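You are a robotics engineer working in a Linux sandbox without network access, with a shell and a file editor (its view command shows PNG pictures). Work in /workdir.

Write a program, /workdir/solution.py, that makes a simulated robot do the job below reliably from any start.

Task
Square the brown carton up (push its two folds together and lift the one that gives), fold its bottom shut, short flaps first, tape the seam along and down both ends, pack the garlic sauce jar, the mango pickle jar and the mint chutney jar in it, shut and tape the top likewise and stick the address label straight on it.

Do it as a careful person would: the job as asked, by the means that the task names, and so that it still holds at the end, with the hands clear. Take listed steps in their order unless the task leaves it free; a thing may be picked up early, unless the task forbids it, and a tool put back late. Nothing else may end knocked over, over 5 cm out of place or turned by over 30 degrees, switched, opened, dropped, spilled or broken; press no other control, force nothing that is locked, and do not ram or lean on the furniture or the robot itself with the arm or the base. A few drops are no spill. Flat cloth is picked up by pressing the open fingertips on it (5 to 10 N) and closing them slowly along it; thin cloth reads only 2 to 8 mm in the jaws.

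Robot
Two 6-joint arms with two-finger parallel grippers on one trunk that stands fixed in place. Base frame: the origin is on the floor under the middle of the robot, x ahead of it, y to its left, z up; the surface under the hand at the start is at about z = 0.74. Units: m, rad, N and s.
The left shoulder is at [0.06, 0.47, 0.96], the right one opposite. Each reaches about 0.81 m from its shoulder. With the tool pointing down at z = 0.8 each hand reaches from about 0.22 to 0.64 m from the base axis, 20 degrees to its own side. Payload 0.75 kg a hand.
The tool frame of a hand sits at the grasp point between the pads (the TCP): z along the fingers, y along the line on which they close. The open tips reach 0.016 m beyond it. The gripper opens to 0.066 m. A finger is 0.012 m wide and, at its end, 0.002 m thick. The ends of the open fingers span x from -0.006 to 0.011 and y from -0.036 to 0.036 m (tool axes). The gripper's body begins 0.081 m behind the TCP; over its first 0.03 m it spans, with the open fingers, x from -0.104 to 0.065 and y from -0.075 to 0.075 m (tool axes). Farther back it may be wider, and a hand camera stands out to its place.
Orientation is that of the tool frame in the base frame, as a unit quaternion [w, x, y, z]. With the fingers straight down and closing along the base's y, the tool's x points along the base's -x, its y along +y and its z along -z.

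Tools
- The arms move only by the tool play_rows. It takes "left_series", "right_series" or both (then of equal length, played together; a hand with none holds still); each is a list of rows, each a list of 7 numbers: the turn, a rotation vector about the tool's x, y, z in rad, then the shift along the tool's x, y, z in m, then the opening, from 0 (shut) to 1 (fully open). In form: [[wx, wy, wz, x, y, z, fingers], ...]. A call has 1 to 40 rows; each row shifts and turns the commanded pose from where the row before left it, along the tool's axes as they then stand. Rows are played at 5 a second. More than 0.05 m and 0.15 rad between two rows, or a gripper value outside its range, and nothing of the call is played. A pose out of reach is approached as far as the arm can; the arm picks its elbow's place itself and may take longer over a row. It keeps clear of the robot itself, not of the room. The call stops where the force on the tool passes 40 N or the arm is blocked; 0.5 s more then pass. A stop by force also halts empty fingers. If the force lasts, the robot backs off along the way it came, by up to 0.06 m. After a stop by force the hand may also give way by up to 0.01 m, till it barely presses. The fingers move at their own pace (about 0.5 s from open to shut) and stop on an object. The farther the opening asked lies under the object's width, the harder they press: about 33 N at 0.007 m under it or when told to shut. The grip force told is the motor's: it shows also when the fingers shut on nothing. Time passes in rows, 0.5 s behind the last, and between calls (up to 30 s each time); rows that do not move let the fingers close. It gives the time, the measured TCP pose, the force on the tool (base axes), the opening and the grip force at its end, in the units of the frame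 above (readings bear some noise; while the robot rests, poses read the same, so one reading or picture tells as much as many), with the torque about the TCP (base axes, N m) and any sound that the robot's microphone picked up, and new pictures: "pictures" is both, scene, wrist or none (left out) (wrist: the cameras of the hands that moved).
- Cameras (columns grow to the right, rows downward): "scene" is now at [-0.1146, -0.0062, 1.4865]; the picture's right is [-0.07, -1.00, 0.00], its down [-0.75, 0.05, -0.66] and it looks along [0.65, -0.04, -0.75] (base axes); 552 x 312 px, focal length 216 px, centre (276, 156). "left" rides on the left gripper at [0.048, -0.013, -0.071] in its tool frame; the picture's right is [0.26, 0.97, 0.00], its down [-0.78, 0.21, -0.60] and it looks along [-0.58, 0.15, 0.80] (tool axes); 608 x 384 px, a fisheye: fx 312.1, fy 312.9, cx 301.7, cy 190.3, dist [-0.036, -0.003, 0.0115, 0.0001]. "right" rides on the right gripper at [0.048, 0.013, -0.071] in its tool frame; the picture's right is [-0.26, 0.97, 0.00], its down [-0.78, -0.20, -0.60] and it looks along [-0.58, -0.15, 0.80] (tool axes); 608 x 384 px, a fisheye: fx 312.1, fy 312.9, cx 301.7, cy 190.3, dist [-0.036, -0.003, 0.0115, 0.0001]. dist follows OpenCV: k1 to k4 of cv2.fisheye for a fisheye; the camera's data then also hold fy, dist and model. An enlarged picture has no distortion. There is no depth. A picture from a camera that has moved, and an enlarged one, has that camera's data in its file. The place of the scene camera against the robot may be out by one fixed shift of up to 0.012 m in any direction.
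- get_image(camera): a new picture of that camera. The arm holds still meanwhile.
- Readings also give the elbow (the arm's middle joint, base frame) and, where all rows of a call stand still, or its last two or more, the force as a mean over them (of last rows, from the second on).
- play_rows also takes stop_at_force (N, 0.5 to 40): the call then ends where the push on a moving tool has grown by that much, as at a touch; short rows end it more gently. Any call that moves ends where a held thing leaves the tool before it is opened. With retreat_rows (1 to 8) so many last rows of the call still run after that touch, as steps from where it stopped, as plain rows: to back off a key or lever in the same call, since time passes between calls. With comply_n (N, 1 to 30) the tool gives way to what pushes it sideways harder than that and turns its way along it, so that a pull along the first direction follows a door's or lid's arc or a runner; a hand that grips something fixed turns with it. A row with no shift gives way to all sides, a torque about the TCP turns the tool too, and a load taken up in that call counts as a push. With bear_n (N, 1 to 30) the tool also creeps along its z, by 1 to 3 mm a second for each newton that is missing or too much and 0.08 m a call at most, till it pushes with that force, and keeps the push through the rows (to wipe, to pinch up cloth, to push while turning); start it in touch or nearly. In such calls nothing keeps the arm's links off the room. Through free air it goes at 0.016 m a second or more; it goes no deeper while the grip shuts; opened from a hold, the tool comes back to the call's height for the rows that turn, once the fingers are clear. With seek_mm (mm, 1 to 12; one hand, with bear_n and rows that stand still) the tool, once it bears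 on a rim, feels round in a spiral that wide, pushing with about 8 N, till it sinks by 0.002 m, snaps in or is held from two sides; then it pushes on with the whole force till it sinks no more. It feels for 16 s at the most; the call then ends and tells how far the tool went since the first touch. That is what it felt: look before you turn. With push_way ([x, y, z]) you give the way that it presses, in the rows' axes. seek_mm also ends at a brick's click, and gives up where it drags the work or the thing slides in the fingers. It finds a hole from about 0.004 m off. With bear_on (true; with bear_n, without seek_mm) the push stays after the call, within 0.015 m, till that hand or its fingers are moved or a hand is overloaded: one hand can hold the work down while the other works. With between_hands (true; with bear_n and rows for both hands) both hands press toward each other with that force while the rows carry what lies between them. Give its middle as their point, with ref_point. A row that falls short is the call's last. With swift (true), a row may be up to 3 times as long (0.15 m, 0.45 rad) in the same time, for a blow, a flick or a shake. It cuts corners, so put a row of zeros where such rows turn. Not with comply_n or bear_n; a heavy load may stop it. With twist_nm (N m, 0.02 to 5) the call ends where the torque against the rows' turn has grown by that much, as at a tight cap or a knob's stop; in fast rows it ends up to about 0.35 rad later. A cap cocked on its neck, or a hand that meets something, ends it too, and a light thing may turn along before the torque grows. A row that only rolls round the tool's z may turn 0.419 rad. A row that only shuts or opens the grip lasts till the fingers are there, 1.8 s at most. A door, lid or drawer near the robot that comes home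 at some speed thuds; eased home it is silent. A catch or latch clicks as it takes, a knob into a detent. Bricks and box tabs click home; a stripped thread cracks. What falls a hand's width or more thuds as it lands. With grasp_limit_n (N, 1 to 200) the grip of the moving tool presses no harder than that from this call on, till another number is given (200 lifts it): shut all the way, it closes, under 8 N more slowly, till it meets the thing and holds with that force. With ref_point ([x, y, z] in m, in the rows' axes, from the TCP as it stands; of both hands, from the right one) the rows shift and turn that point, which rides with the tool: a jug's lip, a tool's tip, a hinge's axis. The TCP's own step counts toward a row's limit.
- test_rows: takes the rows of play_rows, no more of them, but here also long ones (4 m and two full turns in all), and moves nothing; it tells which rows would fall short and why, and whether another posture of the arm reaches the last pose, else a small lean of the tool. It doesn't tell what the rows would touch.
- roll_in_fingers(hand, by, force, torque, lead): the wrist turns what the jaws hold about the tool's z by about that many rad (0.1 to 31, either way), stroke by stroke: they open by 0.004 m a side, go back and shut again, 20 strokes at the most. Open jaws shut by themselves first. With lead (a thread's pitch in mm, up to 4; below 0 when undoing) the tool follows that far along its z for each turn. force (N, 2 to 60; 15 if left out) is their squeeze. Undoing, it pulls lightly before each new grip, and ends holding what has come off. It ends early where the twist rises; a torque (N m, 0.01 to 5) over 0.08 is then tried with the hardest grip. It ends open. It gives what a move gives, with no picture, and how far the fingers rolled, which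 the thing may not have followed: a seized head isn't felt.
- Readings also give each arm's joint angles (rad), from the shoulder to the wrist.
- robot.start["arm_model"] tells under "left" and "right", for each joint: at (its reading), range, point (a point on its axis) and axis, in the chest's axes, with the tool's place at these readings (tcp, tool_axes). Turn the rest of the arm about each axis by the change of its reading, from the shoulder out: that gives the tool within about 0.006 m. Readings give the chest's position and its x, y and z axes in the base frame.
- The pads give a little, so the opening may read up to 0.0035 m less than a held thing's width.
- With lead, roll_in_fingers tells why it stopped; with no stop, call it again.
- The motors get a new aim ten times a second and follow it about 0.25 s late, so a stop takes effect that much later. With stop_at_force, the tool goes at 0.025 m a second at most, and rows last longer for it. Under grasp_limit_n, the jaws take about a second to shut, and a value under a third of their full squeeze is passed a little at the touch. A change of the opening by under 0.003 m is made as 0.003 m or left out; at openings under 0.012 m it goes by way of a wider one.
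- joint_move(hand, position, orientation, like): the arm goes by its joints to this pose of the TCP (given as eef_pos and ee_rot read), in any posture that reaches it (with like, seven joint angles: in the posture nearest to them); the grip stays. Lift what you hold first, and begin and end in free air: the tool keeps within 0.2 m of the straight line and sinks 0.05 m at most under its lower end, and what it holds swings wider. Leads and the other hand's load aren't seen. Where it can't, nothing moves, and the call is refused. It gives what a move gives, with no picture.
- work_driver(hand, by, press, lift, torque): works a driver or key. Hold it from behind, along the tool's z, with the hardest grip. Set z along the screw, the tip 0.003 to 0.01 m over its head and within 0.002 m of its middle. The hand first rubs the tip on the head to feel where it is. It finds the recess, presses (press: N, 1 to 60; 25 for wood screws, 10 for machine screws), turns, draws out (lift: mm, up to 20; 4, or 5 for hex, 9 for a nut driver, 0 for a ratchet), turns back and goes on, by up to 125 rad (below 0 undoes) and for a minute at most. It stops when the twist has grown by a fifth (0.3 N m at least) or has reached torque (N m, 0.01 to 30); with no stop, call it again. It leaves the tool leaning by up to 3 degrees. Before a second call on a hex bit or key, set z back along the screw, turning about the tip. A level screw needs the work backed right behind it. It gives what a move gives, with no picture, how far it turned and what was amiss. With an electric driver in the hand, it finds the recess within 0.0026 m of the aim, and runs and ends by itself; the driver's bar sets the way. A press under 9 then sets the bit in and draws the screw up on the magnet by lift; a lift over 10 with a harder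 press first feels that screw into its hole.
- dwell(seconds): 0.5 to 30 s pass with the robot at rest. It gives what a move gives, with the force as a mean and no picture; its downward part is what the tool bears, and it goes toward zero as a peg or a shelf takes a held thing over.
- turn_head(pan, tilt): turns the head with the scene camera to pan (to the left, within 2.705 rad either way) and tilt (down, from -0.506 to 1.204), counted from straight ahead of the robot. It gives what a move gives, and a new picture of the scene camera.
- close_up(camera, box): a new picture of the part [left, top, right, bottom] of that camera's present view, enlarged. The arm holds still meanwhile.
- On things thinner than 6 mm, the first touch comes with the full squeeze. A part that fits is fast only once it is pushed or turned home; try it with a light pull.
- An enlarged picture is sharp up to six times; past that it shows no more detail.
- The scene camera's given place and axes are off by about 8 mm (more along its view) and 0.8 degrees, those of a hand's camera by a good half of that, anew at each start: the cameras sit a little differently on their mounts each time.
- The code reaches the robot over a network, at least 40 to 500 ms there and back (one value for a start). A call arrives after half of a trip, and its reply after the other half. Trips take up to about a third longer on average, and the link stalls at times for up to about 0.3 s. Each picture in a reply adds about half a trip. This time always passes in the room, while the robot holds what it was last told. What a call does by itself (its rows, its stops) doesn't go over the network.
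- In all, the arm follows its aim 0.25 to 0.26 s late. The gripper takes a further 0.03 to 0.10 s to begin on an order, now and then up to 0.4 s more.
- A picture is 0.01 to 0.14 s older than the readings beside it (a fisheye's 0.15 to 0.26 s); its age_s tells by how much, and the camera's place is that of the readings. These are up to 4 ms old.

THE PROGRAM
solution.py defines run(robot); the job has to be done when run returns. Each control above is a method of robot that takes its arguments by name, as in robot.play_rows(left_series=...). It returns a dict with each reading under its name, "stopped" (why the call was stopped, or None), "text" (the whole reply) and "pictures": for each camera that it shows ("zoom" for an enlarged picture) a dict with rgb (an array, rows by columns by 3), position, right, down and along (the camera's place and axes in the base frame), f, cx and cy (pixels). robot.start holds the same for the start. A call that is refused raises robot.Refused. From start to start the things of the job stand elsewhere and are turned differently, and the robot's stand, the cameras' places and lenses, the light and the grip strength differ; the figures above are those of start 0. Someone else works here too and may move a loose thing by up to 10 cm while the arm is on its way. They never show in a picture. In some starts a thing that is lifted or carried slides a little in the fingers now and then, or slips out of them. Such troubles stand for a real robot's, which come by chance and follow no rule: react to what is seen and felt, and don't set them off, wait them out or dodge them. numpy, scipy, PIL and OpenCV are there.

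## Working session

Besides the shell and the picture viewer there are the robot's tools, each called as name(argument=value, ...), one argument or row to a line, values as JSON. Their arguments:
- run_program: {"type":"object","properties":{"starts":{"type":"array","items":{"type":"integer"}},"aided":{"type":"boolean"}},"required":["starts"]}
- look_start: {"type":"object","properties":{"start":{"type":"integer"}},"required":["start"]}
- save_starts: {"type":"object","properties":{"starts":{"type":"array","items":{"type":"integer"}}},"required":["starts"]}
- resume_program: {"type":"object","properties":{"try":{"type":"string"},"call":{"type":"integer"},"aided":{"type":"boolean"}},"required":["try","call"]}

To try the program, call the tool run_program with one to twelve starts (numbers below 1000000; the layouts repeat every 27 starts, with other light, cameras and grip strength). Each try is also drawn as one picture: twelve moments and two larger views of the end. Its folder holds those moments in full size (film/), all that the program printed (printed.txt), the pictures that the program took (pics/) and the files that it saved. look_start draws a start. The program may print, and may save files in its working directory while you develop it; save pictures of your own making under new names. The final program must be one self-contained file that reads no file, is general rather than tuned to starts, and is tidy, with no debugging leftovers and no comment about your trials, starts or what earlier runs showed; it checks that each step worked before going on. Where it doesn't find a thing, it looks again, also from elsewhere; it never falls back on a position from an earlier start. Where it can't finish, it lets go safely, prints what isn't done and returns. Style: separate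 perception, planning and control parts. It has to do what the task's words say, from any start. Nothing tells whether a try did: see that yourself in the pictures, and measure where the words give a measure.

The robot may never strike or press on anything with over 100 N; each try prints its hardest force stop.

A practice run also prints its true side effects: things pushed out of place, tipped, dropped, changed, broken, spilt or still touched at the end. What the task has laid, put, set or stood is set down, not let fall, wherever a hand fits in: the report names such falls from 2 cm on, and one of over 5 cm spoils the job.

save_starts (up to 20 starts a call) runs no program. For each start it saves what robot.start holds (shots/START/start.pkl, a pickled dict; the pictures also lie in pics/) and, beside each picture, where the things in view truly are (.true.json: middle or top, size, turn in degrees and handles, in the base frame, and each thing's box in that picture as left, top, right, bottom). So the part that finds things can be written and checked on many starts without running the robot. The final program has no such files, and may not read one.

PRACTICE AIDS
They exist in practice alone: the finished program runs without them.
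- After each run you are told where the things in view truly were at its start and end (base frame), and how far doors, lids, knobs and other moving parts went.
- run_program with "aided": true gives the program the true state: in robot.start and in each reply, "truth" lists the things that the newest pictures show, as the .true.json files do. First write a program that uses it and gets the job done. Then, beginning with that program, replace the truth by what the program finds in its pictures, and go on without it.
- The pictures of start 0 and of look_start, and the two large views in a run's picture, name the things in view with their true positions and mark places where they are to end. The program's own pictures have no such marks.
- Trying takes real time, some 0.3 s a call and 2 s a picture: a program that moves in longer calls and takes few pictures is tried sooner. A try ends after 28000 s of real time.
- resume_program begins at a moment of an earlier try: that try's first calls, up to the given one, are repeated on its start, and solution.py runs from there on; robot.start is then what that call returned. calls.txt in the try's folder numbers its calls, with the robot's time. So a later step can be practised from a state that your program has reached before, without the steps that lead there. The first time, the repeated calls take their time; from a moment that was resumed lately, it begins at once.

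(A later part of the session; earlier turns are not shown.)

```bash
cd /workdir; sed -n 360,690p src/g_job.py
```

```text
            if table.carton.flat():
                self.bring(SQUARING)
            tube = self.meet_carton(lambda: plan_squaring(table.carton, table.blocks()), exact=False)[0].note
            square = table.carton.square
            table.expect(*tube.outcomes(table.carton))
            self.touch_folds(tube, square)
            reached = self.lift_fold(tube) if square < 25 else (square, 0.0)
            if reached:
                self.bend(tube, reached)
            else:
                self.withdraw(*HANDS)
            self.home()
            table.find_carton(0.06)
        raise Trouble("the carton does not stay square")

    def touch_folds(self, tube, square):
        """Feel for the table beside both folds. Then hold the right fingertip just under its fold and slide the carton against it."""
        arms = self.arms
        arms.move(*tube.beside(0.02))
        for depth in (0.005, 0.009, 0.013):
            arms.move(*tube.beside(-depth), speed=0.04)
            if min(arms.miss(h)[2] for h in HANDS) > 0.0025:
                break
        left, right = (arms.spot(h, tube.TIPS[h])[2] - TABLE for h in HANDS)
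        fold = HINGE_LONG * X + tube.right_fold(square) + (right - (self.below_fold if square < 25 else 0.008)) * Z
        arms.move(tube.left([-0.012, 0, left - 0.002]), tube.right([HINGE_LONG + HINGE_SHORT + 0.012, 0, fold[2] + 0.012]), speed=0.1)
        arms.move(right=tube.right(fold + 0.01 * X), speed=0.03)
        arms.settle("right", along=Z, within=0.0008, tries=8)
        arms.rest("right")
        arms.move(left=tube.left([0.017, 0, left - 0.002]), speed=0.03)
        arms.rest("left")
        tube.align(*(arms.spot(h, tube.TIPS[h]) for h in HANDS), square)

    def lift_fold(self, tube):
        """Push the folds together and lift the right one till the carton gives. Gives the angle and the squeeze that it took, or None.

        A fingertip that is too high slips over the fold, and one that is too low lifts the carton as a stiff plate."""
        arms = self.arms

        def span():
            return np.linalg.norm(np.subtract(*(arms.spot(h, tube.TIPS[h]) for h in HANDS)))

        flat = span()
        for square, squeeze in tube.LIFT:
            arms.move(right=tube.hands(square, 0, squeeze)[1], speed=0.03)
            if flat - span() > tube.span(FLAT) - tube.span(square) + 0.013:
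                self.below_fold = min(self.below_fold + 0.001, 0.004)
                return None
            if square > 18 and flat - span() > 0.007:
                return square, squeeze
        self.below_fold = max(self.below_fold - 0.0012, -0.002)
        arms.move(right=tube.hands(3, 0, 0.0)[1], speed=0.05)
        return None

    def bend(self, tube, reached):
        """Bend the walls well past square, since they spring back, and ease them off."""
        arms, last = self.arms, np.array([reached[0], 0, reached[1], 0, 0])
        for key in [key for key in tube.BEND if key[0] > reached[0] + 5] + list(tube.EASE):
            arms.follow(*zip(*(tube.hands(*k) for k in np.linspace(last, key, 6)[1:])))
            last = key
            if key == tube.BEND[-1]:
                arms.dwell(2)
        for hands, speed in zip(tube.leave(), (0.04, 0.15)):
            arms.move(*hands, speed=speed)

    # ---- folding

    def fold(self):
        """Fold the upper flaps, the short ones first. The long ones are left ajar over them."""
        table = self.table
        for _ in range(7):
            upper = table.carton.upper if table.carton.stands() else OPEN
            shorts, longs = (upper[LEFT], upper[RIGHT]), (upper[FAR], upper[NEAR])
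            if min(longs) > 39 and min(shorts) > 55:
                return
            if min(shorts) < 30:
                self.bring(FOLDING)
                self.fold_shorts()
            elif min(shorts) < 55 or min(longs) < 12 or max(longs) < 27:
                self.bring(FOLDING)
                self.hook_longs()
            else:
                self.fold_longs()
            self.home()
            table.find_carton()
        raise Trouble("the flaps do not stay down")

    def fold_shorts(self):
        table = self.table
        ways = self.meet_carton(lambda: plan_shorts(table.carton, table.blocks()))
        table.expect(table.carton.but(upper=(0, 55, 0, 55)), table.carton)
        self.lead(ways, 1)

    def hook_longs(self):
        """Hold the short flaps down and tip the far flap over them, from both ends. Then crease both long flaps, so that they keep them down."""
        arms, table, over = self.arms, self.table, 2 + Lid.ROLLS
        left, right, near = self.meet_carton(lambda: plan_hooks(table.carton, table.blocks()))
        table.expect(table.carton.but(upper=(38, 85, table.carton.upper[NEAR], 85)), table.carton)
        self.lead((left, right), 1, 2)
        arms.trace(*(arms.bearing(way.hand, way.poses[2:over], -10.0 * Z) for way in (left, right)), speed=0.04,
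                   grips={way.hand: way.grips[2:over] for way in (left, right)})
        self.lead([right], over, over + 2, 0.04)
        arms.grasp("right", "carton", 0.0012, 0.006)
        self.lead([left], over)
        self.start(near)
        self.lead([near], 1, 2)
        arms.grasp("left", "carton", 0.0012, 0.006)
        table.expect(table.carton.folded(NEAR, 35), table.carton)
        arms.trace(near.poses[2:-2], right.poses[over + 2:-2], speed=0.05)
        for way in (near, right):
            arms.release(way.hand, way.grips[-2])
        self.lead((near, right), -2)

    def fold_longs(self):
        table = self.table
        if merit_of(lambda: plan_longs(table.carton, table.blocks())) < 0.05:
            self.bring(FOLDING)
        ways = self.meet_carton(lambda: plan_longs(table.carton, table.blocks()))
        table.expect(table.carton.but(upper=AJAR), table.carton)
        self.lead(ways, 1, 4, 0.05)
        if max(np.linalg.norm(self.arms.miss(h)) for h in HANDS) > 0.018:
            self.arms.trace(*(way.poses[2::-1] for way in ways), speed=0.05)
            self.home()
            table.find_carton()
            self.bring(FOLDING)
            return self.hook_longs()
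        self.lead(ways, 4, -1, 0.05)
        self.lead(ways, -1)

    # ---- jars

    def take_jar(self, hand, name, slant):
        arms, table = self.arms, self.table
        way = self.approach(name, lambda: plan_jar(hand, table.jars[name], slant, table.all_blocks(but=table.jars), table.jar_posts(but=[name])),
                            lambda hand: table.find_jar(name, hand), lambda way: shifted(way.poses[1], 0.035 * Z))
        arms.move(**{hand: way.poses[1]}, speed=0.06)
        arms.grasp(hand, name, 0.034, 0.045, held_balls(jar_grip(slant), JAR_BALLS))
        self.jar_slant = slant
        arms.move(**{hand: way.poses[0]}, speed=0.1)

    def set_jar(self, way, foot):
        """Set the jar down on this spot and leave it. Gives whether it is seen to stand there."""
        arms, hand, name = self.arms, way.hand, self.arms.arm[way.hand].holds
        self.go(**{hand: way.path[0]})
        arms.trace(**{hand: way.poses[1:-1] + [shifted(way.poses[-1], 0.05 * Z)]}, speed=0.12)
        arms.settle(hand)
        arms.move(**{hand: shifted(way.poses[-1], -0.002 * Z)}, speed=0.04)
        arms.release(hand, way.grips[0])
        self.table.note_jar(name, foot)
        arms.move(**{hand: shifted(way.poses[-1], 0.035 * Z)}, speed=0.08)
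        stands = self.table.jar_stands(foot, hand)
        arms.trace(**{hand: way.poses[-2::-1]}, speed=0.12)
        return stands

    def stand_jar(self, hand, foot, slant):
        table = self.table
        self.set_jar(best_way(plan_jar(hand, foot, slant, table.all_blocks(but=table.jars), table.jar_posts()), "stand a jar down"), foot)

    def pack(self):
        """Put the jars in with the right hand. Those that are too far for it, the left hand stands nearer first."""
        table = self.table
        while table.jars:
            self.bring(PACKING)
            name = min(table.jars, key=lambda n: np.linalg.norm(table.jars[n] - SHOULDER["right"]))
            slant = plan_packing(table.carton, table.blocks(), len(table.packed))[0].note[0]
            others = table.all_blocks(but=table.jars)
            if merit_of(lambda: plan_jar("right", table.jars[name], slant, others, table.jar_posts(but=[name]))[:1]) < 0.35:
                relay = plan_relay(table.spots(), slant, table.all_blocks(but=[name, "board"]))
                self.take_jar("left", name, 20)
                self.stand_jar("left", relay, 20)
                self.home()
            self.take_jar("right", name, slant)
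            way, = self.meet_carton(lambda: plan_packing(table.carton, table.blocks(), len(table.packed), slant))
            if not self.set_jar(way, way.note[1]):
                raise Trouble(f"the {name} is in the carton, but is not seen to stand")
            self.home()
            table.find_carton()

    # ---- taping

    def find_gun(self, hand):
        """Find the gun again. If someone has moved it, the place that it belongs in has moved with it."""
        old, moved = self.table.gun, self.table.find_gun(hand)
        if moved > 0.02:
            self.gun_place = pose(self.gun_place[:3, 3] + self.table.gun[:3, 3] - old[:3, 3], self.table.gun[:3, :3] @ old[:3, :3].T @ self.gun_place[:3, :3])
        return moved

    def take_gun(self):
        arms, table = self.arms, self.table
        way = self.approach("tape gun", lambda: plan_gun(table.gun, GUN_GRIP, table.all_blocks(but=["tape gun"])), self.find_gun, lambda way: way.poses[1])
        arms.move(right=way.poses[2], speed=0.05)
        arms.grasp("right", "tape gun", 0.019, 0.025, held_balls(GUN_GRIP, GUN_BALLS))
        felt = np.linalg.inv(table.gun) @ arms.pose("right")
        self.gun_grip = pose([felt[0, 3], GUN_GRIP[1, 3], felt[2, 3]], GUN_GRIP[:3, :3])
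        arms.arm["right"].burden = (GUN_WEIGHT, apply(np.linalg.inv(self.gun_grip), [0.02, 0, 0]))
        arms.trace(right=way.poses[1::-1], speed=0.1)

    def lay_gun(self, place):
        arms, table = self.arms, self.table
        way = best_way(plan_gun(place, self.gun_grip, table.all_blocks()), "the tape gun's place")
        self.go(right=way.path[0])
        arms.move(right=way.poses[1], speed=0.1)
        arms.move(right=way.poses[2], speed=0.04)
        arms.arm["right"].burden = None
        arms.move(right=way.poses[2])
        arms.release("right", way.grips[0])
        table.gun = place
        arms.trace(right=way.poses[1::-1], speed=0.1)
        table.find_gun("right")

    def move_gun_aside(self):
        """Make room by laying the gun farther off for the time being. False if it is there already."""
        place = plan_gun_aside(self.gun_place, self.table.blocks(but=["tape gun"]))
        if self.table.gun[1, 3] < place[1, 3] + 0.025:
            return False
        self.take_gun()
        self.lay_gun(place)
        self.home()
        self.table.find_carton()
        return True

    def hold_lid(self, way):
        self.start(way)
        self.press("left", way.poses[1], 20.0)

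    def leave_lid(self, way):
        self.arms.trace(left=way.poses[::-1], speed=0.06)
        self.home("left")

    def show_gun(self):
        """Hold the gun over the carton and see how it lies in the hand, since it droops when it is lifted. Gives the grip."""
        table = self.table
        self.meet_carton(lambda: plan_stroke(table.carton, self.gun_grip, table.blocks()), exact=False)
        return table.find_grip(self.gun_grip)

    def lay_strip(self):
        """Lay one strip from the right wall over the seam to the left wall. Gives how many lengths it reaches down both; 2 at most if it tore."""
        arms, table = self.arms, self.table
        grip = self.show_gun()
        _, holder, steadier = plan_taping(table.carton, grip, table.blocks())
        lid = Lid(table.carton)
        roller = Roller(arms, lid, grip)
        roller.lead(lid.COME[:1], 0.15)
        table.expect(table.carton.but(upper=SHUT), table.carton)
        self.hold_lid(holder)
        roller.lead(lid.COME[1:], 0.08)
        arms.settle("right", 0.01 * lid.T[:3, 0], within=0.002)
        right = roller.lay(lid.UP)
        roller.lead(lid.ROUND)
        roller.lay(lid.TOP[:lid.TACKS])
        self.leave_lid(holder)
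        roller.lay(lid.TOP[lid.TACKS:])
        self.hold_lid(steadier)
        roller.lead(lid.OVER)
        arms.settle("right", 0.008 * Z, within=0.002)
        reach = min(right, roller.stamp(lid.DOWN), 3 - roller.torn())
        roller.lead(lid.LEAVE, 0.08)
        self.leave_lid(steadier)
        return reach

    def tape(self, last=False):
        """Tape the seam and down both ends. Where a strip has not stuck all along, another is laid over it."""
        table, reach = self.table, 0
        for needed in (3, 3, 2):
            self.bring(TAPING)
            self.take_gun()
            reach = max(reach, self.lay_strip())
            self.lay_gun(self.gun_place if last else table.gun)
            self.home()
            table.find_carton()
            if table.seam_is_taped() and reach >= needed:
                break
        else:
            raise Trouble("the tape has not stuck all along")
        table.expect(table.carton.but(upper=SHUT))
        if last and not alike(table.gun, self.gun_place, 2.5):
            self.take_gun()
            self.lay_gun(self.gun_place)
            self.home()

    # ---- label

    def peel_label(self):
        arms, table = self.arms, self.table
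        way = self.approach("label", lambda: plan_peel(table.label, table.all_blocks(but=["label"])), table.find_label, lambda way: way.poses[1])
        arms.move(left=way.poses[2], speed=0.04)
        arms.grasp("left", "label", 0.0, 0.006, np.array([[0, 0, z, 0.035] for z in (0.03, 0.07)]))
        for T in way.poses[3:]:
            arms.move(left=T, speed=0.03)
        self.label_flip = way.note[1]
        if table.label_at(table.label, 0.01, 0) is not None:
            arms.release("left", way.grips[0])
            raise Trouble("the label has not come off")

    def stick_label(self):
        """Lay the label on one long flap with the left hand, and press it on with the right."""
        arms, table = self.arms, self.table
        if arms.arm["left"].holds != "label":
            self.peel_label()
        presses = []

        def plan():
            lay, *presses[:] = plan_label(table.carton, self.label_flip, table.blocks())
            return [lay]

        lay, = self.meet_carton(plan)
        press = presses[0]
        arms.move(left=lay.poses[1])
        arms.settle("left")
        arms.arm["left"].hold(None)
        arms.trace(left=lay.poses[2:5], speed=0.04)
        self.start(press)
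        self.press("right", press.poses[1], 8.0)
        arms.trace(right=press.poses[2:4], speed=0.05)
        self.press("right", press.poses[4], 8.0)
        arms.follow(left=[lay.poses[5]] * 3, grips={"left": lay.grips[5]})
        arms.move(left=lay.poses[6], speed=0.03)
        arms.move(left=lay.poses[7], speed=0.08)
        self.home("left")
        arms.trace(right=press.poses[5:7], speed=0.05)
        self.press("right", press.poses[7], 8.0)
        arms.move(right=press.poses[8], speed=0.06)
        self.home()
        table.confirm_label(lay.note)


def run(robot):
    Job(robot).run()
```

```bash
cd /workdir; grep -n "class \|^def \|^[A-Z_]* = " src/d_plan.py | head -120; sed -n '/^class Lid/,/^def plan_shorts/p' src/d_plan.py
```

```text
8:HALF = np.array([HINGE_LONG / 2 + CARD, HINGE_SHORT / 2 + CARD, 0.0505])
11:OUTWARD = (Y, X, -Y, -X)
12:SKIN = np.array([p for p in itertools.product(*(np.linspace(-1, 1, n) for n in (13, 7, 9))) if np.abs(p).max() == 1])
16:class Carton:
117:def lying_flat(middle, yaw, square=FLAT):
124:GUN_BALLS = np.array([[0.035 + 0.03 * np.cos(t), 0.008 + 0.03 * np.sin(t), 0, 0.031] for t in np.radians(np.arange(0, 360, 60))]
130:def drooped(grip, angle):
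135:def gun_blocks(gun):
143:JAR_BALLS = np.array([[0, 0, z, JAR_RADIUS] for z in (0.018, 0.046)])
146:def jar_grip(slant):
151:def jar_post(foot):
155:def held_balls(grip, balls):
163:class Way:
175:def find_ways(hand, choices, opening, blocks, work=None, load=None, tight=None):
197:def best_first(ways):
201:def best_way(ways, what, like=None):
208:def best_pair(choices, most=12):
223:def way_beside(ways, balls):
233:class Tube:
291:def plan_squaring(carton, blocks):
305:def plan_sliding(path, blocks):
319:def on_end_wall(carton, side, spot, R, gap):
325:def squeeze_steps(path):
330:def plan_roll(path, blocks):
348:def plan_pinch(path, flaps, asides, blocks):
365:def plan_jar(hand, foot, slant, blocks, beside=()):
374:def plan_packing(carton, blocks, spot=None, held_at=None):
394:def plan_relay(spots, slant, blocks):
407:class Lid:
494:def plan_gun(gun, grip, blocks):
505:def plan_gun_aside(gun, blocks):
511:def plan_shorts(carton, blocks):
523:def plan_hooks(carton, blocks):
543:def plan_longs(carton, blocks):
557:def plan_stroke(carton, grip, blocks):
565:def plan_taping(carton, grip, blocks):
576:LABEL = np.array([0.1, 0.062])
577:LABEL_PINCH = np.array([0.016 - LABEL[0] / 2, 0, 0])
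580:def on_label(label, pitch, flip, offset=(0, 0, 0)):
585:def plan_peel(label, blocks):
594:def plan_label(carton, flip, blocks):
622:def merit_of(*plans):
635:def places_round(carton, wish, roll, blocks, edge, overhang):
652:def best_place(places, merit, enough, most=40):
665:def path_merit(path, blocks):
671:def plan_move(carton, goal, blocks):
687:class Station:
711:def plan_raising(carton, blocks):
717:def plan_laying(carton, blocks):
722:LYING = (0.43, -0.14, -60)
723:SQUARING = Station((0.455, -0.11, -77), (plan_squaring, plan_raising), 0.3, 0.0, upright=False)
724:FOLDING = Station((0.375, -0.06, -92), (plan_shorts, plan_hooks, plan_longs), 0.24, -0.005)
725:TAPING = Station((0.397, -0.133, -43.5), [lambda carton, blocks, plan=plan, droop=droop: plan(carton, drooped(GUN_GRIP, droop), blocks)
727:TURNING = Station((0.41, -0.125, -47), (plan_laying,), 0.33, 0.055)
728:PACKING = Station((0.41, -0.18, -75), (plan_packing,), 0.5, 0.01)
731:def plan_turning(carton, blocks, edge):
744:def plan_views(hand, mount, target, blocks, other, rng, count=8):
class Lid:
    """Hand poses for work on the upper end of the standing carton. Its frame lies in the middle of the rim."""

    # The tape's way, in stretches: the roller's place along and over the lid, the handle's rise, and the push along and upward.
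    COME = [(0.16, 0.05, 115, 0, 0), (0.136, -0.044, 122, 0, 0)]
    UP = [(0.1207, z, 120 - 45 * z, -5.7, 0) for z in (-0.0445, -0.023, -0.003)]
    ROUND = [(0.134, -0.002, 116, 0, 0), (0.133, 0.012, 110, 0, 0), (0.123, 0.026, 98, 0, 0), (0.097, 0.027, 85, 0, 0)]
    TOP = [(x, 0.014, 64 + 210 * x, 0, -7.5 - 10 * x) for x in np.linspace(0.099, -0.096, 11)]
    OVER = [(-0.118, 0.022, 36, 0, 0), (-0.135, 0.012, 28, 0, 0), (-0.135, -0.008, 28, 0, 0)]
    DOWN = [(-0.1207, z, 28, 5.7, 0) for z in (-0.008, -0.026, -0.0415)]
    LEAVE = [(-0.138, -0.044, 34, 0, 0), (-0.17, 0.05, 50, 0, 0)]
    STROKE = COME + UP + ROUND + TOP + OVER + DOWN + LEAVE
    TACKS, ROLLS = 4, 11

    def __init__(self, carton, half_turn=False):
        self.carton = carton.but(K=carton.K @ pose([0, 0, 0], rot(Z, 180 * half_turn)))
        self.T = self.carton.K @ pose(HALF[2] * Z, np.eye(3))

    def blocks(self, angles):
        return self.carton.but(upper=angles).blocks()

    @staticmethod
    def on_flap(side, angle, radius):
        """A point on the outer face of a flap that is folded by this angle, and the face's normal."""
        out, t = OUTWARD[side], np.radians(angle)
        hinge = out * (HALF[1 - side % 2] - CARD / 2) - Z * CARD * (side % 2)
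        normal = out * np.cos(t) + Z * np.sin(t)
        return hinge + radius * (Z * np.cos(t) - out * np.sin(t)) + normal * CARD / 2, normal

    def touch(self, point, normal, R, finger=0.0):
        return self.T @ put([0, finger, TIP], point + normal * 0.006 * abs(R[:, 0] @ normal), R)

    def fold(self, side, angles, flip, last, radius=0.052):
        """Fingertips that lead a flap through these angles, always nearly square to it, from a pose clear of it."""
        out, poses = OUTWARD[side], []
        for angle, gap in [(angles[0], 0.04)] + [(a, 0.0) for a in angles]:
            point, normal = self.on_flap(side, angle, radius)
            poses.append(self.touch(point + gap * normal, normal, axes(lean(-out, np.interp(angle, [0, 60, 90], [78, 30, last])), x=flip * out)))
        return poses

    def astride(self, end, flip, inner, roll, rise, gap):
        """The pose of fingers that reach round the far flap from one end, rolled about its hinge, with the inner fingertip at a point."""
        up, normal = rot(X, roll) @ Z, rot(X, roll) @ Y
        R = axes(-(end * X * np.cos(np.radians(rise)) + up * np.sin(np.radians(rise))), y=flip * normal)
        return self.T @ put([0, -flip * gap / 2, TIP], inner * np.array([end, 1, 1]), R)

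    def hook(self, end, flip, rise):
        """Poses, openings and flap angles as the inner finger holds a short flap down and the outer one tips the far flap over it; then away."""
        first = np.clip(self.carton.upper[FAR], 0, 35)
        keys = [((x, y - z * np.tan(np.radians(first)), z), first, gap) for x, y, z, gap in ((0.13, 0.052, 0.1, 0.042), (0.095, 0.056, 0.028, 0.032))]
        keys += [((0.078, 0.061, 0.0015), roll, gap) for roll, gap in zip(np.linspace(first, 52, self.ROLLS), np.linspace(0.021, 0.014, self.ROLLS))]
        keys += [((0.082, 0.056, 0.004), 48, 0.03), ((0.15, 0.0, 0.055), 48, 0.036)]
        poses = [self.astride(end, flip, inner, roll, rise, gap) for inner, roll, gap in keys]
        return poses, [gap / JAW for *_, gap in keys], [max(roll - 9, first) for _, roll, _ in keys]

    def crease(self, flip, rise, angles, aside):
        """Poses, openings and flap angles as a hand comes from the right, pinches the far flap's end, bends it through these angles and leaves."""
        wide, poses = np.interp(angles[0], [0, 43], [0.04, 0.026]), []
        keys = [(0.155, angles[0], wide), (0.086, angles[0], wide)] + [(0.086, a, 0) for a in angles] + [(0.086, 36, 0.03), (0.145, 36, 0.03)]
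        for x, angle, gap in keys:
            point, normal = self.on_flap(FAR, angle, 0.046 + (x - 0.086) * np.tan(np.radians(rise)))
            poses.append(self.astride(1, flip, point + x * X + aside * Y - normal * (CARD + gap) / 2, angle + 4 * (angle > 50), rise, gap))
        return poses, [gap / JAW for *_, gap in keys], [angle for _, angle, _ in keys]

    def shut(self, flip, rise, yaw, first):
        """Poses and flap angles as the shut fingers, coming from the right, lead the far flap down from its first angle and leave it."""
        R = axes(lean(-heading(yaw), 90 - rise), y=flip * rot(Z, yaw) @ Y)
        poses, angles = [], (first, *np.linspace(first, 100, 6), 55)
        for angle, gap in zip(angles, (0.035, 0.008, 0, 0, 0, 0, 0, 0.05)):
            point, normal = self.on_flap(FAR, angle, 0.054)
            poses.append(self.touch(point + gap * normal + X * 0.012 * (angle / 90) ** 2, normal, R))
        return poses, angles

    def holds(self, spots, turns, above):
        """Choices of open fingertips over and on the lid, leaning this many degrees round from its length."""
        choices = []
        for (x, y), turn, slant, flip in itertools.product(spots, turns, (25, 40, 50, 60), (1, -1)):
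            R = axes(lean(heading(turn), slant), y=flip * heading(turn + 90))
            choices.append(([self.touch(np.array([x, y, CARD / 2 + h]), Z, R) for h in (above, 0.0)], 0.005 * slant, (x, y, turn, slant, flip)))
        return choices

    def stroke(self, grip, keys):
        """Poses of the hand that leads the gun through these keys of its way, and the roller's pushes."""
        poses = [self.T @ put(ROLLER, [x, 0, z], rot(Y, rise) @ np.column_stack([X, Z, -Y])) @ grip for x, z, rise, _, _ in keys]
        return poses, [self.T[:3, :3] @ [along, 0, up] for *_, along, up in keys]


def plan_gun(gun, grip, blocks):
    """The right hand's ways down to the gun's handle; a little askew where the wrist would be at its end."""
    choices = []
    for askew in (0, -4, 4, -8, 8, -12, 12):
        T = gun @ grip
        T = turned(T, rot(Z, askew), T[:3, 3])
        above = turned(T, rot(gun[:3, 1], -18), T[:3, 3])
        choices.append(([shifted(above, 0.11 * Z), shifted(T, 0.03 * Z), T], 0.03 * abs(askew), askew))
    return find_ways("right", choices, 0.75, blocks)


def plan_gun_aside(gun, blocks):
    """A place for the gun that is farther from the carton."""
    places = [pose([x, min(gun[1, 3] - 0.06, -0.535), GUN_HEIGHT], rot(Z, yaw)) for x in (0.42, 0.45) for yaw in (-10, 0, 10)]
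    return max(places, key=lambda T: merit_of(lambda: plan_gun(T, GUN_GRIP, blocks)[:1]))


def plan_shorts(carton, blocks):
```

```bash
cd /workdir; cat tmp/s1.py; echo ----; cat tmp/d1.py; echo ----; cat tmp/d2.py; echo; python3 tmp/d2.py 094 | head -40
```

```text
import sys,re,glob,numpy as np
for d in sorted(glob.glob('/workdir/runs/%03d_*'%int(sys.argv[1]))):
    print('==',d.split('start')[1]);cur=None
    def flush():
        global cur
        if cur is None:return
        lat=[r[3] for r in cur['r'] if r[3] is not None]
        s=''
        last=None
        for key,x,rips,l,gap in cur['r']:
            part='U' if key[0]==121 else 'T' if key[1]==14 else 'D'
            if part!=last:s+=' '+part+':'
            last=part;s+=(str(rips) if x==1 else 'abcde'[min(rips,4)])
        g=[r[4] for r in cur['r']]
        print(' ',cur['n'],cur['g'],'lat',(min(lat),max(lat)) if lat else '', 'gap %.1f-%.1f'%(cur['g0']*1e3,max(g+[0])*1e3),s,cur['e']);cur=None
    g0=0
    for l in open(d+'/log.txt'):
        m=re.search(r'grasp right tape gun gap ([\d.]+)',l)
        if m:g0=float(m[1])
        if '> lay_strip' in l:flush();cur=dict(n=l.split()[0],g='',r=[],e='',g0=g0)
        if cur is None:continue
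        m=re.search(r'find_grip .*?beta ([\d.]+).*TRUE .*?beta ([\d.]+)',l)
        if m:cur['g']='b %s/%s'%(m[1],m[2])
        m=re.search(r'roll \((\S+) (\S+)\) x(\S+) rips (\d+) .*gap ([\d.]+)(?: TRUE roller \(\S+ (\S+))?',l)
        if m:cur['r'].append(((int(m[1]),int(m[2])),float(m[3]),int(m[4]),int(m[6]) if m[6] and m[2]=='14' else None,float(m[5])))
        m=re.search(r'PRINT Trouble.*: (.*)',l)
        if m:cur['e']+=' !'+m[1][:30];flush();continue
        m=re.search(r'find_tape (.*)',l)
        if m:cur['e']+=' '+m[1].replace(' ','');flush()
    flush()
----
import sys,re,glob
for d in sorted(glob.glob('/workdir/runs/%03d_*'%int(sys.argv[1]))):
    print('==',d.split('start')[1]);s=''
    for l in open(d+'/log.txt'):
        if '> lay_strip' in l:s='%5s '%l.split()[0]
        m=re.search(r'roll \((\S+) (\S+)\) x(\S+) rips (\d+) felt \((\S+) .*gap ([\d.]+)(?: TRUE roller \((\S+) (\S+) (\S+)\))?.*carton \(\S+ \S+ (\S+)\)',l)
        if m and abs(int(m[1]))==121 and m[3]=='1':s+=' %s%s:%s(%s,%s)'%('U' if m[1]=='121' else 'D',m[4],m[9],m[7][-3:],m[5]);z=m[10]
        if 'heard snap' in l:s+=' SNAP@'+l.split()[0]
        if re.search(r' lay_strip \d',l) and '>' not in l:print(s,'end',l.split()[0],'z',z,l.split()[-1])
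----
import sys;sys.path.insert(0,'/workdir')
from rp import *
import io
run=int(sys.argv[1]);rows=[]
for d in sorted(glob.glob('/workdir/runs/%03d_*'%run)):
    R=records(d);print('==',d.split('start')[1]);line=''
    sts=sorted(int(f[:-4]) for f in os.listdir(d+'/st'))
    for l in open(d+'/log.txt'):
        n=int(l.split()[0]) if l.split() and l.split()[0].isdigit() else 0
        m=re.search(r'find_grip \((\S+) (\S+) (\S+)\) beta ([\d.]+) roller-in-hand \((\S+) (\S+) (\S+)\)',l)
        def bel(n):
            k=max(k for k in R if k<=n and not isinstance(R[k][2],str) and 'left_eef_pos' in R[k][2]);job.arms.reading=R[k][2]
            return apply(np.linalg.inv(lid.T),job.arms.spot('right',rih))
        if m:
            if line:print(line)
            job=state(d,max(s for s in sts if s<=n),io.StringIO());lid=Lid(job.table.carton)
            rih=np.array([float(m[i]) for i in (5,6,7)])*1e-3;line=' %4d b%.0f '%(n,float(m[4]))
        m=re.search(r'roll \((\S+) (\S+)\) x(\S+) rips (\d+) felt \((\S+) \S+ (\S+)\) gap ([\d.]+) TRUE roller \((\S+) (\S+) (\S+)\).* y(\S+)',l)
        if m and m[3]=='1':
            p=bel(n)*1e3;q=np.array([float(m[i]) for i in (8,9,10)]);key=(int(m[1]),int(m[2]))
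            rows.append((*key,*p,*q,int(m[4]),float(m[7])))
            if key[0]==-121 or key in((121,-43),(-96,14)):line+=' | %s r%s y%.0f/%.0f z%.0f/%.0f'%(key[1],m[4],p[1],q[1],p[2],q[2])
    print(line)
A=np.array(rows);np.save('/workdir/tmp/d2.npy',A)
for k in dict.fromkeys(map(tuple,A[:,:2])):
    B=A[(A[:,:2]==k).all(1)];f=lambda M:' '.join('%5.1f+-%3.1f'%(np.median(c),1.48*np.median(abs(c-np.median(c)))) for c in M.T)
    print(k,len(B),'bel-key',f(B[:,2:5]-[k[0],0,k[1]]),' true-bel',f(B[:,5:8]-B[:,2:5]),'rip %.2f'%B[:,8].mean())

== 272
  236 b48  | -43 r1 y-3/-6 z-42/-46 | 14 r0 y-2/-1 z12/14 | -8 r1 y10/1 z-4/-9 | -26 r1 y8/-1 z-24/-34 | -45 r0 y8/0 z-43/-57
  322 b41  | -43 r1 y-3/8 z-41/-53 | 14 r0 y-3/17 z19/14 | -8 r1 y-2/10 z-5/-13 | -26 r1 y-1/10 z-24/-35 | -45 r0 y-2/10 z-43/-58
  417 b36  | -43 r1 y-3/-2 z-40/-43 | 14 r0 y-2/7 z13/14 | -8 r1 y-2/-2 z-7/-10 | -26 r1 y-2/-2 z-25/-30 | -45 r0 y-1/-3 z-44/-51
  735 b36  | -43 r1 y-1/3 z-39/-37 | 14 r1 y-2/0 z22/14 | -8 r1 y1/-0 z-2/-15 | -26 r1 y-1/-3 z-25/-39 | -45 r1 y-2/-3 z-44/-61
  829 b38  | -43 r1 y-3/-4 z-41/-42 | 14 r1 y0/-0 z14/13 | -8 r1 y0/-6 z-5/-10 | -26 r1 y-3/-8 z-23/-33 | -45 r1 y-2/-8 z-44/-57
  896 b38  | -43 r1 y-3/-4 z-42/-42 | 14 r1 y-1/-4 z14/12 | -8 r1 y0/6 z-2/-14 | -26 r1 y-1/7 z-22/-36 | -45 r1 y-1/7 z-42/-57
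== 278
  188 b51  | -43 r1 y-3/-9 z-40/-46 | 14 r1 y9/1 z13/14 | -8 r1 y8/-1 z-6/-12 | -26 r1 y9/-2 z-23/-33 | -45 r0 y8/-1 z-43/-56
  285 b51  | -43 r1 y-5/-8 z-46/-47 | 14 r1 y-0/-11 z12/14 | -8 r1 y-1/-11 z1/-7 | -26 r1 y-1/-12 z-16/-30 | -45 r0 y-2/-10 z-37/-53
  357 b52  | -43 r1 y-3/-12 z-46/-48 | 14 r0 y-1/-10 z10/14 | -8 r1 y0/-9 z5/-6 | -26 r1 y-0/-9 z-15/-31 | -45 r0 y-1/-9 z-37/-55
== 286
  216 b49  | -43 r1 y-2/-6 z-41/-46 | 14 r1 y-1/-7 z14/13 | -8 r1 y-4/-11 z-7/-13 | -26 r1 y-2/-8 z-21/-32 | -45 r0 y-4/-11 z-43/-56
  299 b49  | -43 r1 y-3/-6 z-44/-46 | 14 r1 y2/-3 z13/13 | -8 r1 y-1/-7 z-0/-8 | -26 r1 y-1/-7 z-19/-28 | -45 r0 y-2/-8 z-39/-51
  374 b47  | -43 r1 y-4/-5 z-43/-44 | 14 r1 y-1/-7 z13/14 | -8 r1 y-5/-9 z-1/-8 | -26 r1 y-5/-9 z-18/-28 | -45 r0 y-3/-8 z-38/-52
  678 b50  | -43 r1 y-3/-5 z-41/-38 | 14 r1 y-1/-7 z12/13 | -8 r1 y-1/-6 z-3/-9 | -26 r1 y1/-5 z-19/-28 | -45 r1 y0/-5 z-39/-52
  738 b50  | -43 r1 y-3/-5 z-40/-40 | 14 r1 y-2/-10 z14/13 | -8 r1 y0/-4 z-0/-6 | -26 r1 y-1/-7 z-17/-27 | -45 r1 y-0/-6 z-37/-48
== 290
  206 b48  | -43 r1 y-1/-5 z-40/-47 | 14 r1 y8/-7 z13/13 | -8 r1 y12/-3 z-2/-8 | -26 r1 y12/-2 z-22/-30 | -45 r0 y10/-5 z-42/-52
  298 b48  | -43 r1 y-3/-6 z-41/-44 | 14 r1 y-2/-10 z13/14 | -8 r1 y-1/-9 z-3/-8 | -26 r1 y-2/-9 z-23/-28 | -45 r1 y-2/-9 z-40/-48
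  609 b49  | -43 r1 y-3/-5 z-40/-39 | 14 r1 y-7/-12 z12/14 | -8 r1 y-0/-5 z-4/-7 | -26 r1 y0/-1 z-21/-25 | -45 r1 y-0/-4 z-40/-45
== 294
  237 b36  | -43 r1 y-2/-4 z-42/-47 | 14 r1 y-1/-5 z15/14 | -8 r1 y-2/-7 z-2/-5 | -26 r1 y-2/-6 z-20/-26 | -45 r1 y-1/-6 z-40/-46
  522 b38  | -43 r1 y-2/0 z-40/-40 | 14 r1 y1/-5 z15/14 | -8 r1 y-2/-8 z-4/-9 | -26 r1 y-3/-10 z-24/-29 | -45 r1 y-3/-9 z-43/-49
== 297
  193 b38  | -43 r1 y-2/-5 z-39/-46 | 14 r1 y-2/-5 z17/13 | -8 r1 y-1/-6 z-3/-11 | -26 r1 y-0/-6 z-23/-34 | -45 r0 y-2/-6 z-43/-57
  264 b39  | -43 r1 y-3/-4 z-42/-46 | 14 r1 y-2/-8 z17/14 | -8 r1 y-1/6 z-3/-17 | -26 r1 y-2/5 z-23/-40 | -45 r0 y-1/6 z-43/-61
  367 b43  | -43 r1 y-3/-3 z-41/-44 | 14 r1 y-3/-5 z15/13 | -8 r1 y-1/-4 z-3/-10 | -26 r1 y-1/-5 z-22/-32 | -45 r0 y-2/-7 z-42/-56
  442 b38  | -43 r1 y-2/-5 z-41/-43 | 14 r1 y-4/-7 z18/14 | -8 r1 y-1/-5 z-5/-12 | -26 r1 y-1/-7 z-22/-32 | -45 r0 y-2/-8 z-43/-55
  514 b39  | -43 r1 y-2/-5 z-41/-43 | 14 r1 y-3/-9 z17/14 | -8 r1 y-0/-7 z-3/-9 | -26 r1 y0/-8 z-23/-32 | -45 r0 y-2/-10 z-43/-54
  807 b40  | -43 r1 y-2/-5 z-39/-43 | 14 r1 y-4/-11 z16/13 | -8 r1 y2/-7 z1/-8 | -26 r1 y-0/-10 z-20/-33 | -45 r1 y0/-9 z-40/-56
  876 b38  | -43 r1 y-2/-2 z-39/-39 | 14 r1 y-3/-7 z18/13 | -8 r1 y0/-4 z-2/-9 | -26 r1 y-0/-5 z-21/-32 | -45 r1 y-1/-8 z-42/-54
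  943 b41  | -43 r1 y-2/-3 z-39/-37 | 14 r1 y-2/-5 z20/13 | -8 r1 y1/-3 z-3/-11 | -26 r1 y-0/-6 z-22/-34 | -45 r1 y-2/-6 z-42/-56
== 300
  196 b41  | -43 r1 y-2/-4 z-43/-46 | 14 r1 y1/-6 z16/13 | -8 r1 y-2/-6 z-7/-10 | -26 r1 y-2/-6 z-26/-29 | -45 r0 y-1/-6 z-45/-49
  270 b36  | -43 r1 y-2/-3 z-44/-43 | 14 r1 y0/-2 z14/13 | -8 r1 y-2/-4 z-4/-6 | -26 r1 y-3/-5 z-21/-24 | -45 r1 y-4/-6 z-41/-44
  566 b36  | -43 r1 y-2/-2 z-41/-41 | 14 r1 y-0/-3 z15/13 | -8 r1 y-3/-8 z-6/-11 | -26 r1 y-3/-9 z-25/-31 | -45 r1 y-4/-8 z-43/-51
== 301
  196 b40  | -43 r1 y-3/-6 z-39/-45 | 14 r1 y-1/-8 z16/13 | -8 r1 y-2/-8 z-5/-9 | -26 r1 y-2/-8 z-22/-28 | -45 r0 y-1/-7 z-41/-49
  284 b48  | -43 r1 y-2/-5 z-44/-45 | 14 r1 y0/-9 z15/14 | -8 r1 y-2/-12 z-6/-11 | -26 r1 y-3/-12 z-24/-31 | -45 r0 y-3/-12 z-43/-54Exception ignored on flushing sys.stdout:
BrokenPipeError: [Errno 32] Broken pipe
```

```bash
cd /workdir; python3 tmp/d1.py 094 | cut -c1-170; python3 tmp/d2.py 094 | tail -18; grep -n "UP = \|DOWN = " tmp/src_094/d_plan.py
```

```text
== 272
  233  U1:-46(120,3) U1:-31(120,6) U1:-14(121,6) D1:-9(121,12) D1:-34(121,16) D0:-57(122,19) SNAP@297 end 299 z 862 2
  319  U1:-53(122,0) U1:-36(120,3) U0:-21(121,3) D1:-13(123,6) D1:-35(123,9) D0:-58(124,13) SNAP@391 end 393 z 862 2
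  414  U1:-43(120,0) U1:-26(120,3) U1:-12(121,3) D1:-10(121,7) D1:-30(121,9) D0:-51(121,12) SNAP@483 end 485 z 862 2
  732  U1:-37(121,0) U0:-20(120,3) U0:-6(120,5) D1:-15(122,-2) D1:-39(122,-2) SNAP@804 D1:-61(121,-2) SNAP@805 end 807 z 792 2
  826  U1:-42(120,2) U1:-28(121,6) U1:-11(121,6) D1:-10(121,3) D1:-33(121,7) SNAP@871 D1:-57(122,7) SNAP@872 end 874 z 792 2
  893  U1:-42(121,0) U1:-27(120,4) U1:-11(120,4) D1:-14(122,0) D1:-36(122,0) SNAP@936 D1:-57(122,0) SNAP@937 end 939 z 792 2
== 278
  185  U1:-46(120,3) U1:-32(120,7) U1:-17(120,7) D1:-12(121,0) D1:-33(120,4) D0:-56(121,6) SNAP@263 end 265 z 861 2
  282  U1:-47(121,0) U1:-33(120,5) U1:-17(120,5) D1:-7(120,5) D1:-30(122,9) D0:-53(122,9) SNAP@334 end 336 z 861 2
  354  U1:-48(120,0) U1:-34(121,4) U0:-20(121,4) D1:-6(120,7) D1:-31(122,9) D0:-55(122,9) SNAP@431 end 433 z 861 2
== 286
  213  U1:-46(122,0) U1:-29(122,3) U0:-11(121,3) D1:-13(121,0) D1:-32(121,6) D0:-56(121,8) SNAP@269 end 271 z 862 2
  296  U1:-46(120,0) U1:-30(120,0) U1:-11(121,0) D1:-8(120,6) D1:-28(121,8) D0:-51(121,11) SNAP@347 end 349 z 862 2
  371  U1:-44(120,0) U1:-30(121,4) U1:-15(121,4) D1:-8(121,4) D1:-28(120,8) D0:-52(121,8) SNAP@426 end 428 z 862 2
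  675  U1:-38(119,0) U1:-25(121,3) U1:-9(121,3) D1:-9(121,4) D1:-28(121,7) SNAP@714 D1:-52(122,10) SNAP@716 end 718 z 792 2
  735  U1:-40(121,0) U1:-26(121,3) U1:-8(120,3) D1:-6(120,3) D1:-27(121,3) D1:-48(121,6) SNAP@781 end 783 z 792 3
== 290
  203  U1:-47(119,3) U1:-30(121,6) U1:-14(120,6) D1:-8(121,0) D1:-30(122,3) D0:-52(122,6) SNAP@271 end 271 z 861 2
  295  U1:-44(121,0) U1:-26(120,3) U1:-12(120,3) D1:-8(121,0) D1:-28(122,0) D1:-48(122,3) SNAP@337 end 339 z 861 3
  606  U1:-39(119,0) U1:-23(121,3) U1:-10(120,3) D1:-7(121,0) D1:-25(122,0) D1:-45(121,0) SNAP@651 end 653 z 792 3
== 294
  234  U1:-47(120,2) U1:-31(120,2) U1:-11(119,2) D1:-5(120,0) D1:-26(120,0) D1:-46(121,0) SNAP@276 end 278 z 861 3
  519  U1:-40(121,2) U1:-23(122,2) U1:-5(120,2) D1:-9(120,0) D1:-29(121,0) D1:-49(121,0) SNAP@562 end 564 z 792 3
== 297
  190  U1:-46(121,2) U1:-32(121,5) U1:-16(121,5) D1:-11(121,0) D1:-34(121,3) D0:-57(122,3) SNAP@242 end 244 z 862 2
  261  U1:-46(121,0) U1:-30(121,4) U1:-17(122,4) D1:-17(122,0) D1:-40(122,0) D0:-61(122,0) SNAP@314 end 316 z 862 2
  364  U1:-44(120,0) U1:-30(121,4) U1:-14(121,4) D1:-10(121,3) D1:-32(121,6) D0:-56(120,6) SNAP@418 end 420 z 862 2
  439  U1:-43(120,0) U1:-30(121,3) U1:-14(121,3) D1:-12(121,0) D1:-32(120,3) D0:-55(121,3) SNAP@490 end 492 z 862 2
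  511  U1:-43(121,0) U1:-29(121,0) U1:-10(122,0) D1:-9(120,2) D1:-32(122,4) D0:-54(121,4) SNAP@567 end 567 z 862 2
  804  U1:-43(121,7) U1:-28(120,11) U1:-13(119,11) D1:-8(121,2) D1:-33(122,5) SNAP@851 D1:-56(123,5) SNAP@852 end 854 z 792 2
  873  U1:-39(120,0) U1:-25(120,3) U1:-8(120,3) D1:-9(120,3) D1:-32(120,5) SNAP@919 D1:-54(121,5) SNAP@920 end 922 z 792 2
  940  U1:-37(120,0) U1:-23(120,3) U1:-7(119,3) D1:-11(121,3) D1:-34(121,5) SNAP@985 D1:-56(122,5) SNAP@986 end 988 z 792 2
== 300
  193  U1:-46(120,0) U1:-29(120,0) U1:-12(121,0) D1:-10(121,0) D1:-29(120,0) D0:-49(121,0) SNAP@245 end 245 z 861 2
  267  U1:-43(120,0) U1:-29(120,0) U1:-9(120,0) D1:-6(120,3) D1:-24(122,3) D1:-44(121,3) SNAP@306 end 308 z 861 3
  563  U1:-41(121,0) U1:-23(120,2) U1:-7(120,2) D1:-11(122,0) D1:-31(121,0) D1:-51(121,0) SNAP@598 end 600 z 792 3
== 301
  193  U1:-45(121,0) U1:-29(121,3) U1:-12(121,3) D1:-9(121,0) D1:-28(121,0) D0:-49(121,3) SNAP@260 end 260 z 861 2
  281  U1:-45(120,0) U1:-30(120,0) U1:-10(120,0) D1:-11(121,4) D1:-31(121,6) D0:-54(122,9) SNAP@331 end 333 z 861 2
  355  U1:-45(121,0) U1:-28(121,3) U1:-12(121,3) D1:-9(120,0) D1:-29(120,3) D0:-50(121,3) SNAP@405 end 407 z 861 2
  620  U1:-40(120,0) U1:-25(121,2) U1:-8(121,2) D1:-13(121,0) D1:-32(121,3) SNAP@664 D1:-55(121,3) SNAP@665 end 667 z 792 2
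  688  U1:-42(121,0) U1:-25(120,3) U1:-7(120,3) D1:-9(121,0) D1:-29(121,2) D1:-50(121,2) SNAP@734 end 736 z 792 3
== 304
  244  U1:-45(120,3) U1:-30(120,7) U1:-15(120,7) D1:-6(120,3) D1:-27(121,3) D1:-48(121,6) SNAP@292 end 294 z 861 3
  565  U1:-49(121,10) U1:-35(119,10) U0:-18(121,10) D0:-14(120,0) D1:-46(122,4) D0:-66(122,4) SNAP@612 SNAP@613 end 615 z 792 2
  634  U1:-46(121,0) U1:-30(121,4) U1:-14(120,4) D0:-13(122,0) D0:-42(122,4) SNAP@681 D1:-63(122,4) SNAP@682 end 684 z 792 2
  702  U1:-42(120,0) U1:-26(119,4) U1:-11(120,4) D1:-8(121,3) D1:-30(122,3) D1:-51(122,5) SNAP@748 end 750 z 792 3
== 306
  197  U1:-46(120,3) U1:-30(121,3) U1:-10(120,3) D1:-7(120,0) D1:-27(122,0) D1:-47(122,0) SNAP@238 end 240 z 861 3
  486  U1:-40(121,0) U1:-24(120,0) U1:-6(121,0) D1:-6(120,0) D1:-28(122,0) D1:-48(122,2) SNAP@520 end 522 z 792 3
== 309
  209  U1:-49(121,0) U1:-32(121,0) U1:-14(122,0) D1:-12(121,2) D1:-33(121,5) D0:-55(121,5) SNAP@264 end 266 z 862 2
  289  U1:-45(121,0) U1:-31(120,4) U1:-16(121,4) D1:-13(122,4) D1:-35(122,7) D0:-60(122,9) SNAP@352 end 354 z 862 2
  374  U1:-46(120,0) U1:-31(121,5) U1:-16(123,5) D1:-16(121,3) D1:-38(121,6) D0:-60(121,9) SNAP@440 end 442 z 862 2
  654  U1:-41(121,0) U0:-23(120,3) U1:-10(121,3) D1:-13(121,2) D1:-35(121,5) SNAP@698 D1:-58(121,8) SNAP@700 end 702 z 793 2
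  726  U1:-41(120,0) U0:-27(121,0) U0:-23(120,7) D1:-23(122,0) D1:-45(122,0) SNAP@796 D1:-67(123,0) SNAP@797 end 799 z 793 2
  902  U1:-44(120,0) U1:-28(119,3) U1:-14(121,3) D1:-10(120,3) D1:-32(120,5) SNAP@942 D1:-56(121,8) SNAP@944 end 946 z 793 2
  970  U1:-43(121,0) U1:-27(120,3) U1:-11(121,3) D1:-14(120,3) D1:-36(121,6) SNAP@1010 D1:-59(122,10) SNAP@1012 end 1014 z 793 2
== 314
  203  U1:-47(120,4) U1:-34(121,4) U1:-14(121,4) D1:-12(120,0) D1:-33(121,0) D0:-53(121,2) SNAP@260 end 260 z 862 2
  283  U1:-45(120,0) U1:-30(122,3) U1:-13(120,3) D1:-14(122,0) D1:-35(122,0) D0:-56(123,0) SNAP@335 end 337 z 862 2
  359  U1:-46(121,2) U1:-31(121,2) U1:-12(121,2) D1:-8(120,2) D1:-29(121,2) D1:-47(121,2) SNAP@397 end 399 z 862 3
  642  U1:-45(121,0) U1:-29(120,0) U1:-11(121,0) D1:-8(121,2) D1:-29(121,2) D1:-48(121,2) SNAP@681 end 683 z 792 3
  645 b38  | -43 r1 y-5/-1 z-44/-45 | 14 r1 y-2/-2 z16/13 | -8 r1 y-3/-4 z-5/-8 | -26 r1 y-3/-4 z-26/-29 | -45 r1 y-3/-4 z-45/-48
(np.float64(121.0), np.float64(-43.0)) 55 bel-key  -1.5+-1.1  -2.4+-0.6   2.1+-1.8  true-bel   1.0+-1.3  -2.2+-2.2  -2.5+-2.9 rip 1.00
(np.float64(121.0), np.float64(-24.0)) 55 bel-key  -3.8+-1.9  -3.0+-0.8   0.9+-1.6  true-bel   3.3+-2.1  -1.6+-2.4  -4.9+-2.9 rip 0.93
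(np.float64(121.0), np.float64(-5.0)) 55 bel-key  -6.0+-2.8  -3.4+-1.2  -0.6+-1.8  true-bel   5.8+-3.1  -1.3+-2.9  -6.4+-3.4 rip 0.85
(np.float64(99.0), np.float64(14.0)) 55 bel-key  -0.1+-1.5   0.6+-2.1   0.3+-1.0  true-bel  -1.7+-3.2  -4.6+-5.1  -1.0+-1.4 rip 0.96
(np.float64(80.0), np.float64(14.0)) 55 bel-key   0.8+-2.4  -2.2+-1.4   0.6+-1.3  true-bel  -2.3+-2.9  -5.1+-4.8  -0.9+-1.2 rip 0.95
(np.float64(60.0), np.float64(14.0)) 54 bel-key   1.1+-2.1  -1.9+-1.5   0.6+-1.0  true-bel  -1.9+-2.3  -5.2+-5.1  -1.0+-1.3 rip 0.96
(np.float64(41.0), np.float64(14.0)) 53 bel-key   0.7+-2.4  -2.9+-1.5   1.1+-1.1  true-bel  -1.8+-2.7  -5.1+-4.8  -1.4+-1.2 rip 0.89
(np.float64(21.0), np.float64(14.0)) 53 bel-key   2.5+-2.9  -2.0+-1.9   1.2+-1.2  true-bel  -1.4+-2.1  -5.4+-4.7  -1.2+-1.4 rip 0.91
(np.float64(2.0), np.float64(14.0)) 53 bel-key   1.2+-2.7  -1.7+-2.0   1.1+-1.1  true-bel  -1.3+-2.0  -5.4+-4.3  -1.3+-1.2 rip 0.91
(np.float64(-18.0), np.float64(14.0)) 53 bel-key   2.5+-2.4  -1.3+-1.8   1.6+-1.2  true-bel  -0.7+-2.0  -5.8+-5.0  -1.6+-1.3 rip 0.94
(np.float64(-38.0), np.float64(14.0)) 53 bel-key   2.4+-2.5  -1.5+-1.8   1.4+-1.5  true-bel  -0.5+-2.4  -5.4+-4.6  -1.5+-1.4 rip 0.91
(np.float64(-57.0), np.float64(14.0)) 53 bel-key   1.7+-2.3  -1.4+-1.7   1.5+-1.7  true-bel  -0.7+-2.7  -5.8+-5.2  -1.8+-1.8 rip 0.92
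(np.float64(-76.0), np.float64(14.0)) 53 bel-key   1.5+-2.0  -1.1+-1.8   1.4+-1.6  true-bel  -0.3+-2.1  -6.0+-4.7  -2.1+-1.7 rip 0.94
(np.float64(-96.0), np.float64(14.0)) 53 bel-key   1.0+-1.9  -1.2+-1.7   1.5+-1.8  true-bel   0.2+-2.3  -6.4+-3.6  -2.2+-1.5 rip 0.92
(np.float64(-121.0), np.float64(-8.0)) 53 bel-key   2.6+-2.6  -1.1+-1.9   4.0+-2.3  true-bel  -2.5+-2.5  -6.5+-3.6  -6.7+-2.5 rip 0.96
(np.float64(-121.0), np.float64(-26.0)) 53 bel-key   4.6+-3.7  -1.2+-1.5   3.4+-2.2  true-bel  -5.2+-3.4  -6.3+-3.6  -9.7+-4.8 rip 0.98
(np.float64(-121.0), np.float64(-45.0)) 53 bel-key   6.1+-4.7  -1.5+-1.4   2.6+-1.7  true-bel  -6.9+-4.2  -6.3+-3.0 -12.0+-5.2 rip 0.53
408:    UP = [(0.1207, z, 120 - 45 * z, -5.7, 0) for z in (-0.043, -0.024, -0.005)]
412:    DOWN = [(-0.1207, z, 28, 5.7, 0) for z in (-0.008, -0.026, -0.045)]
```

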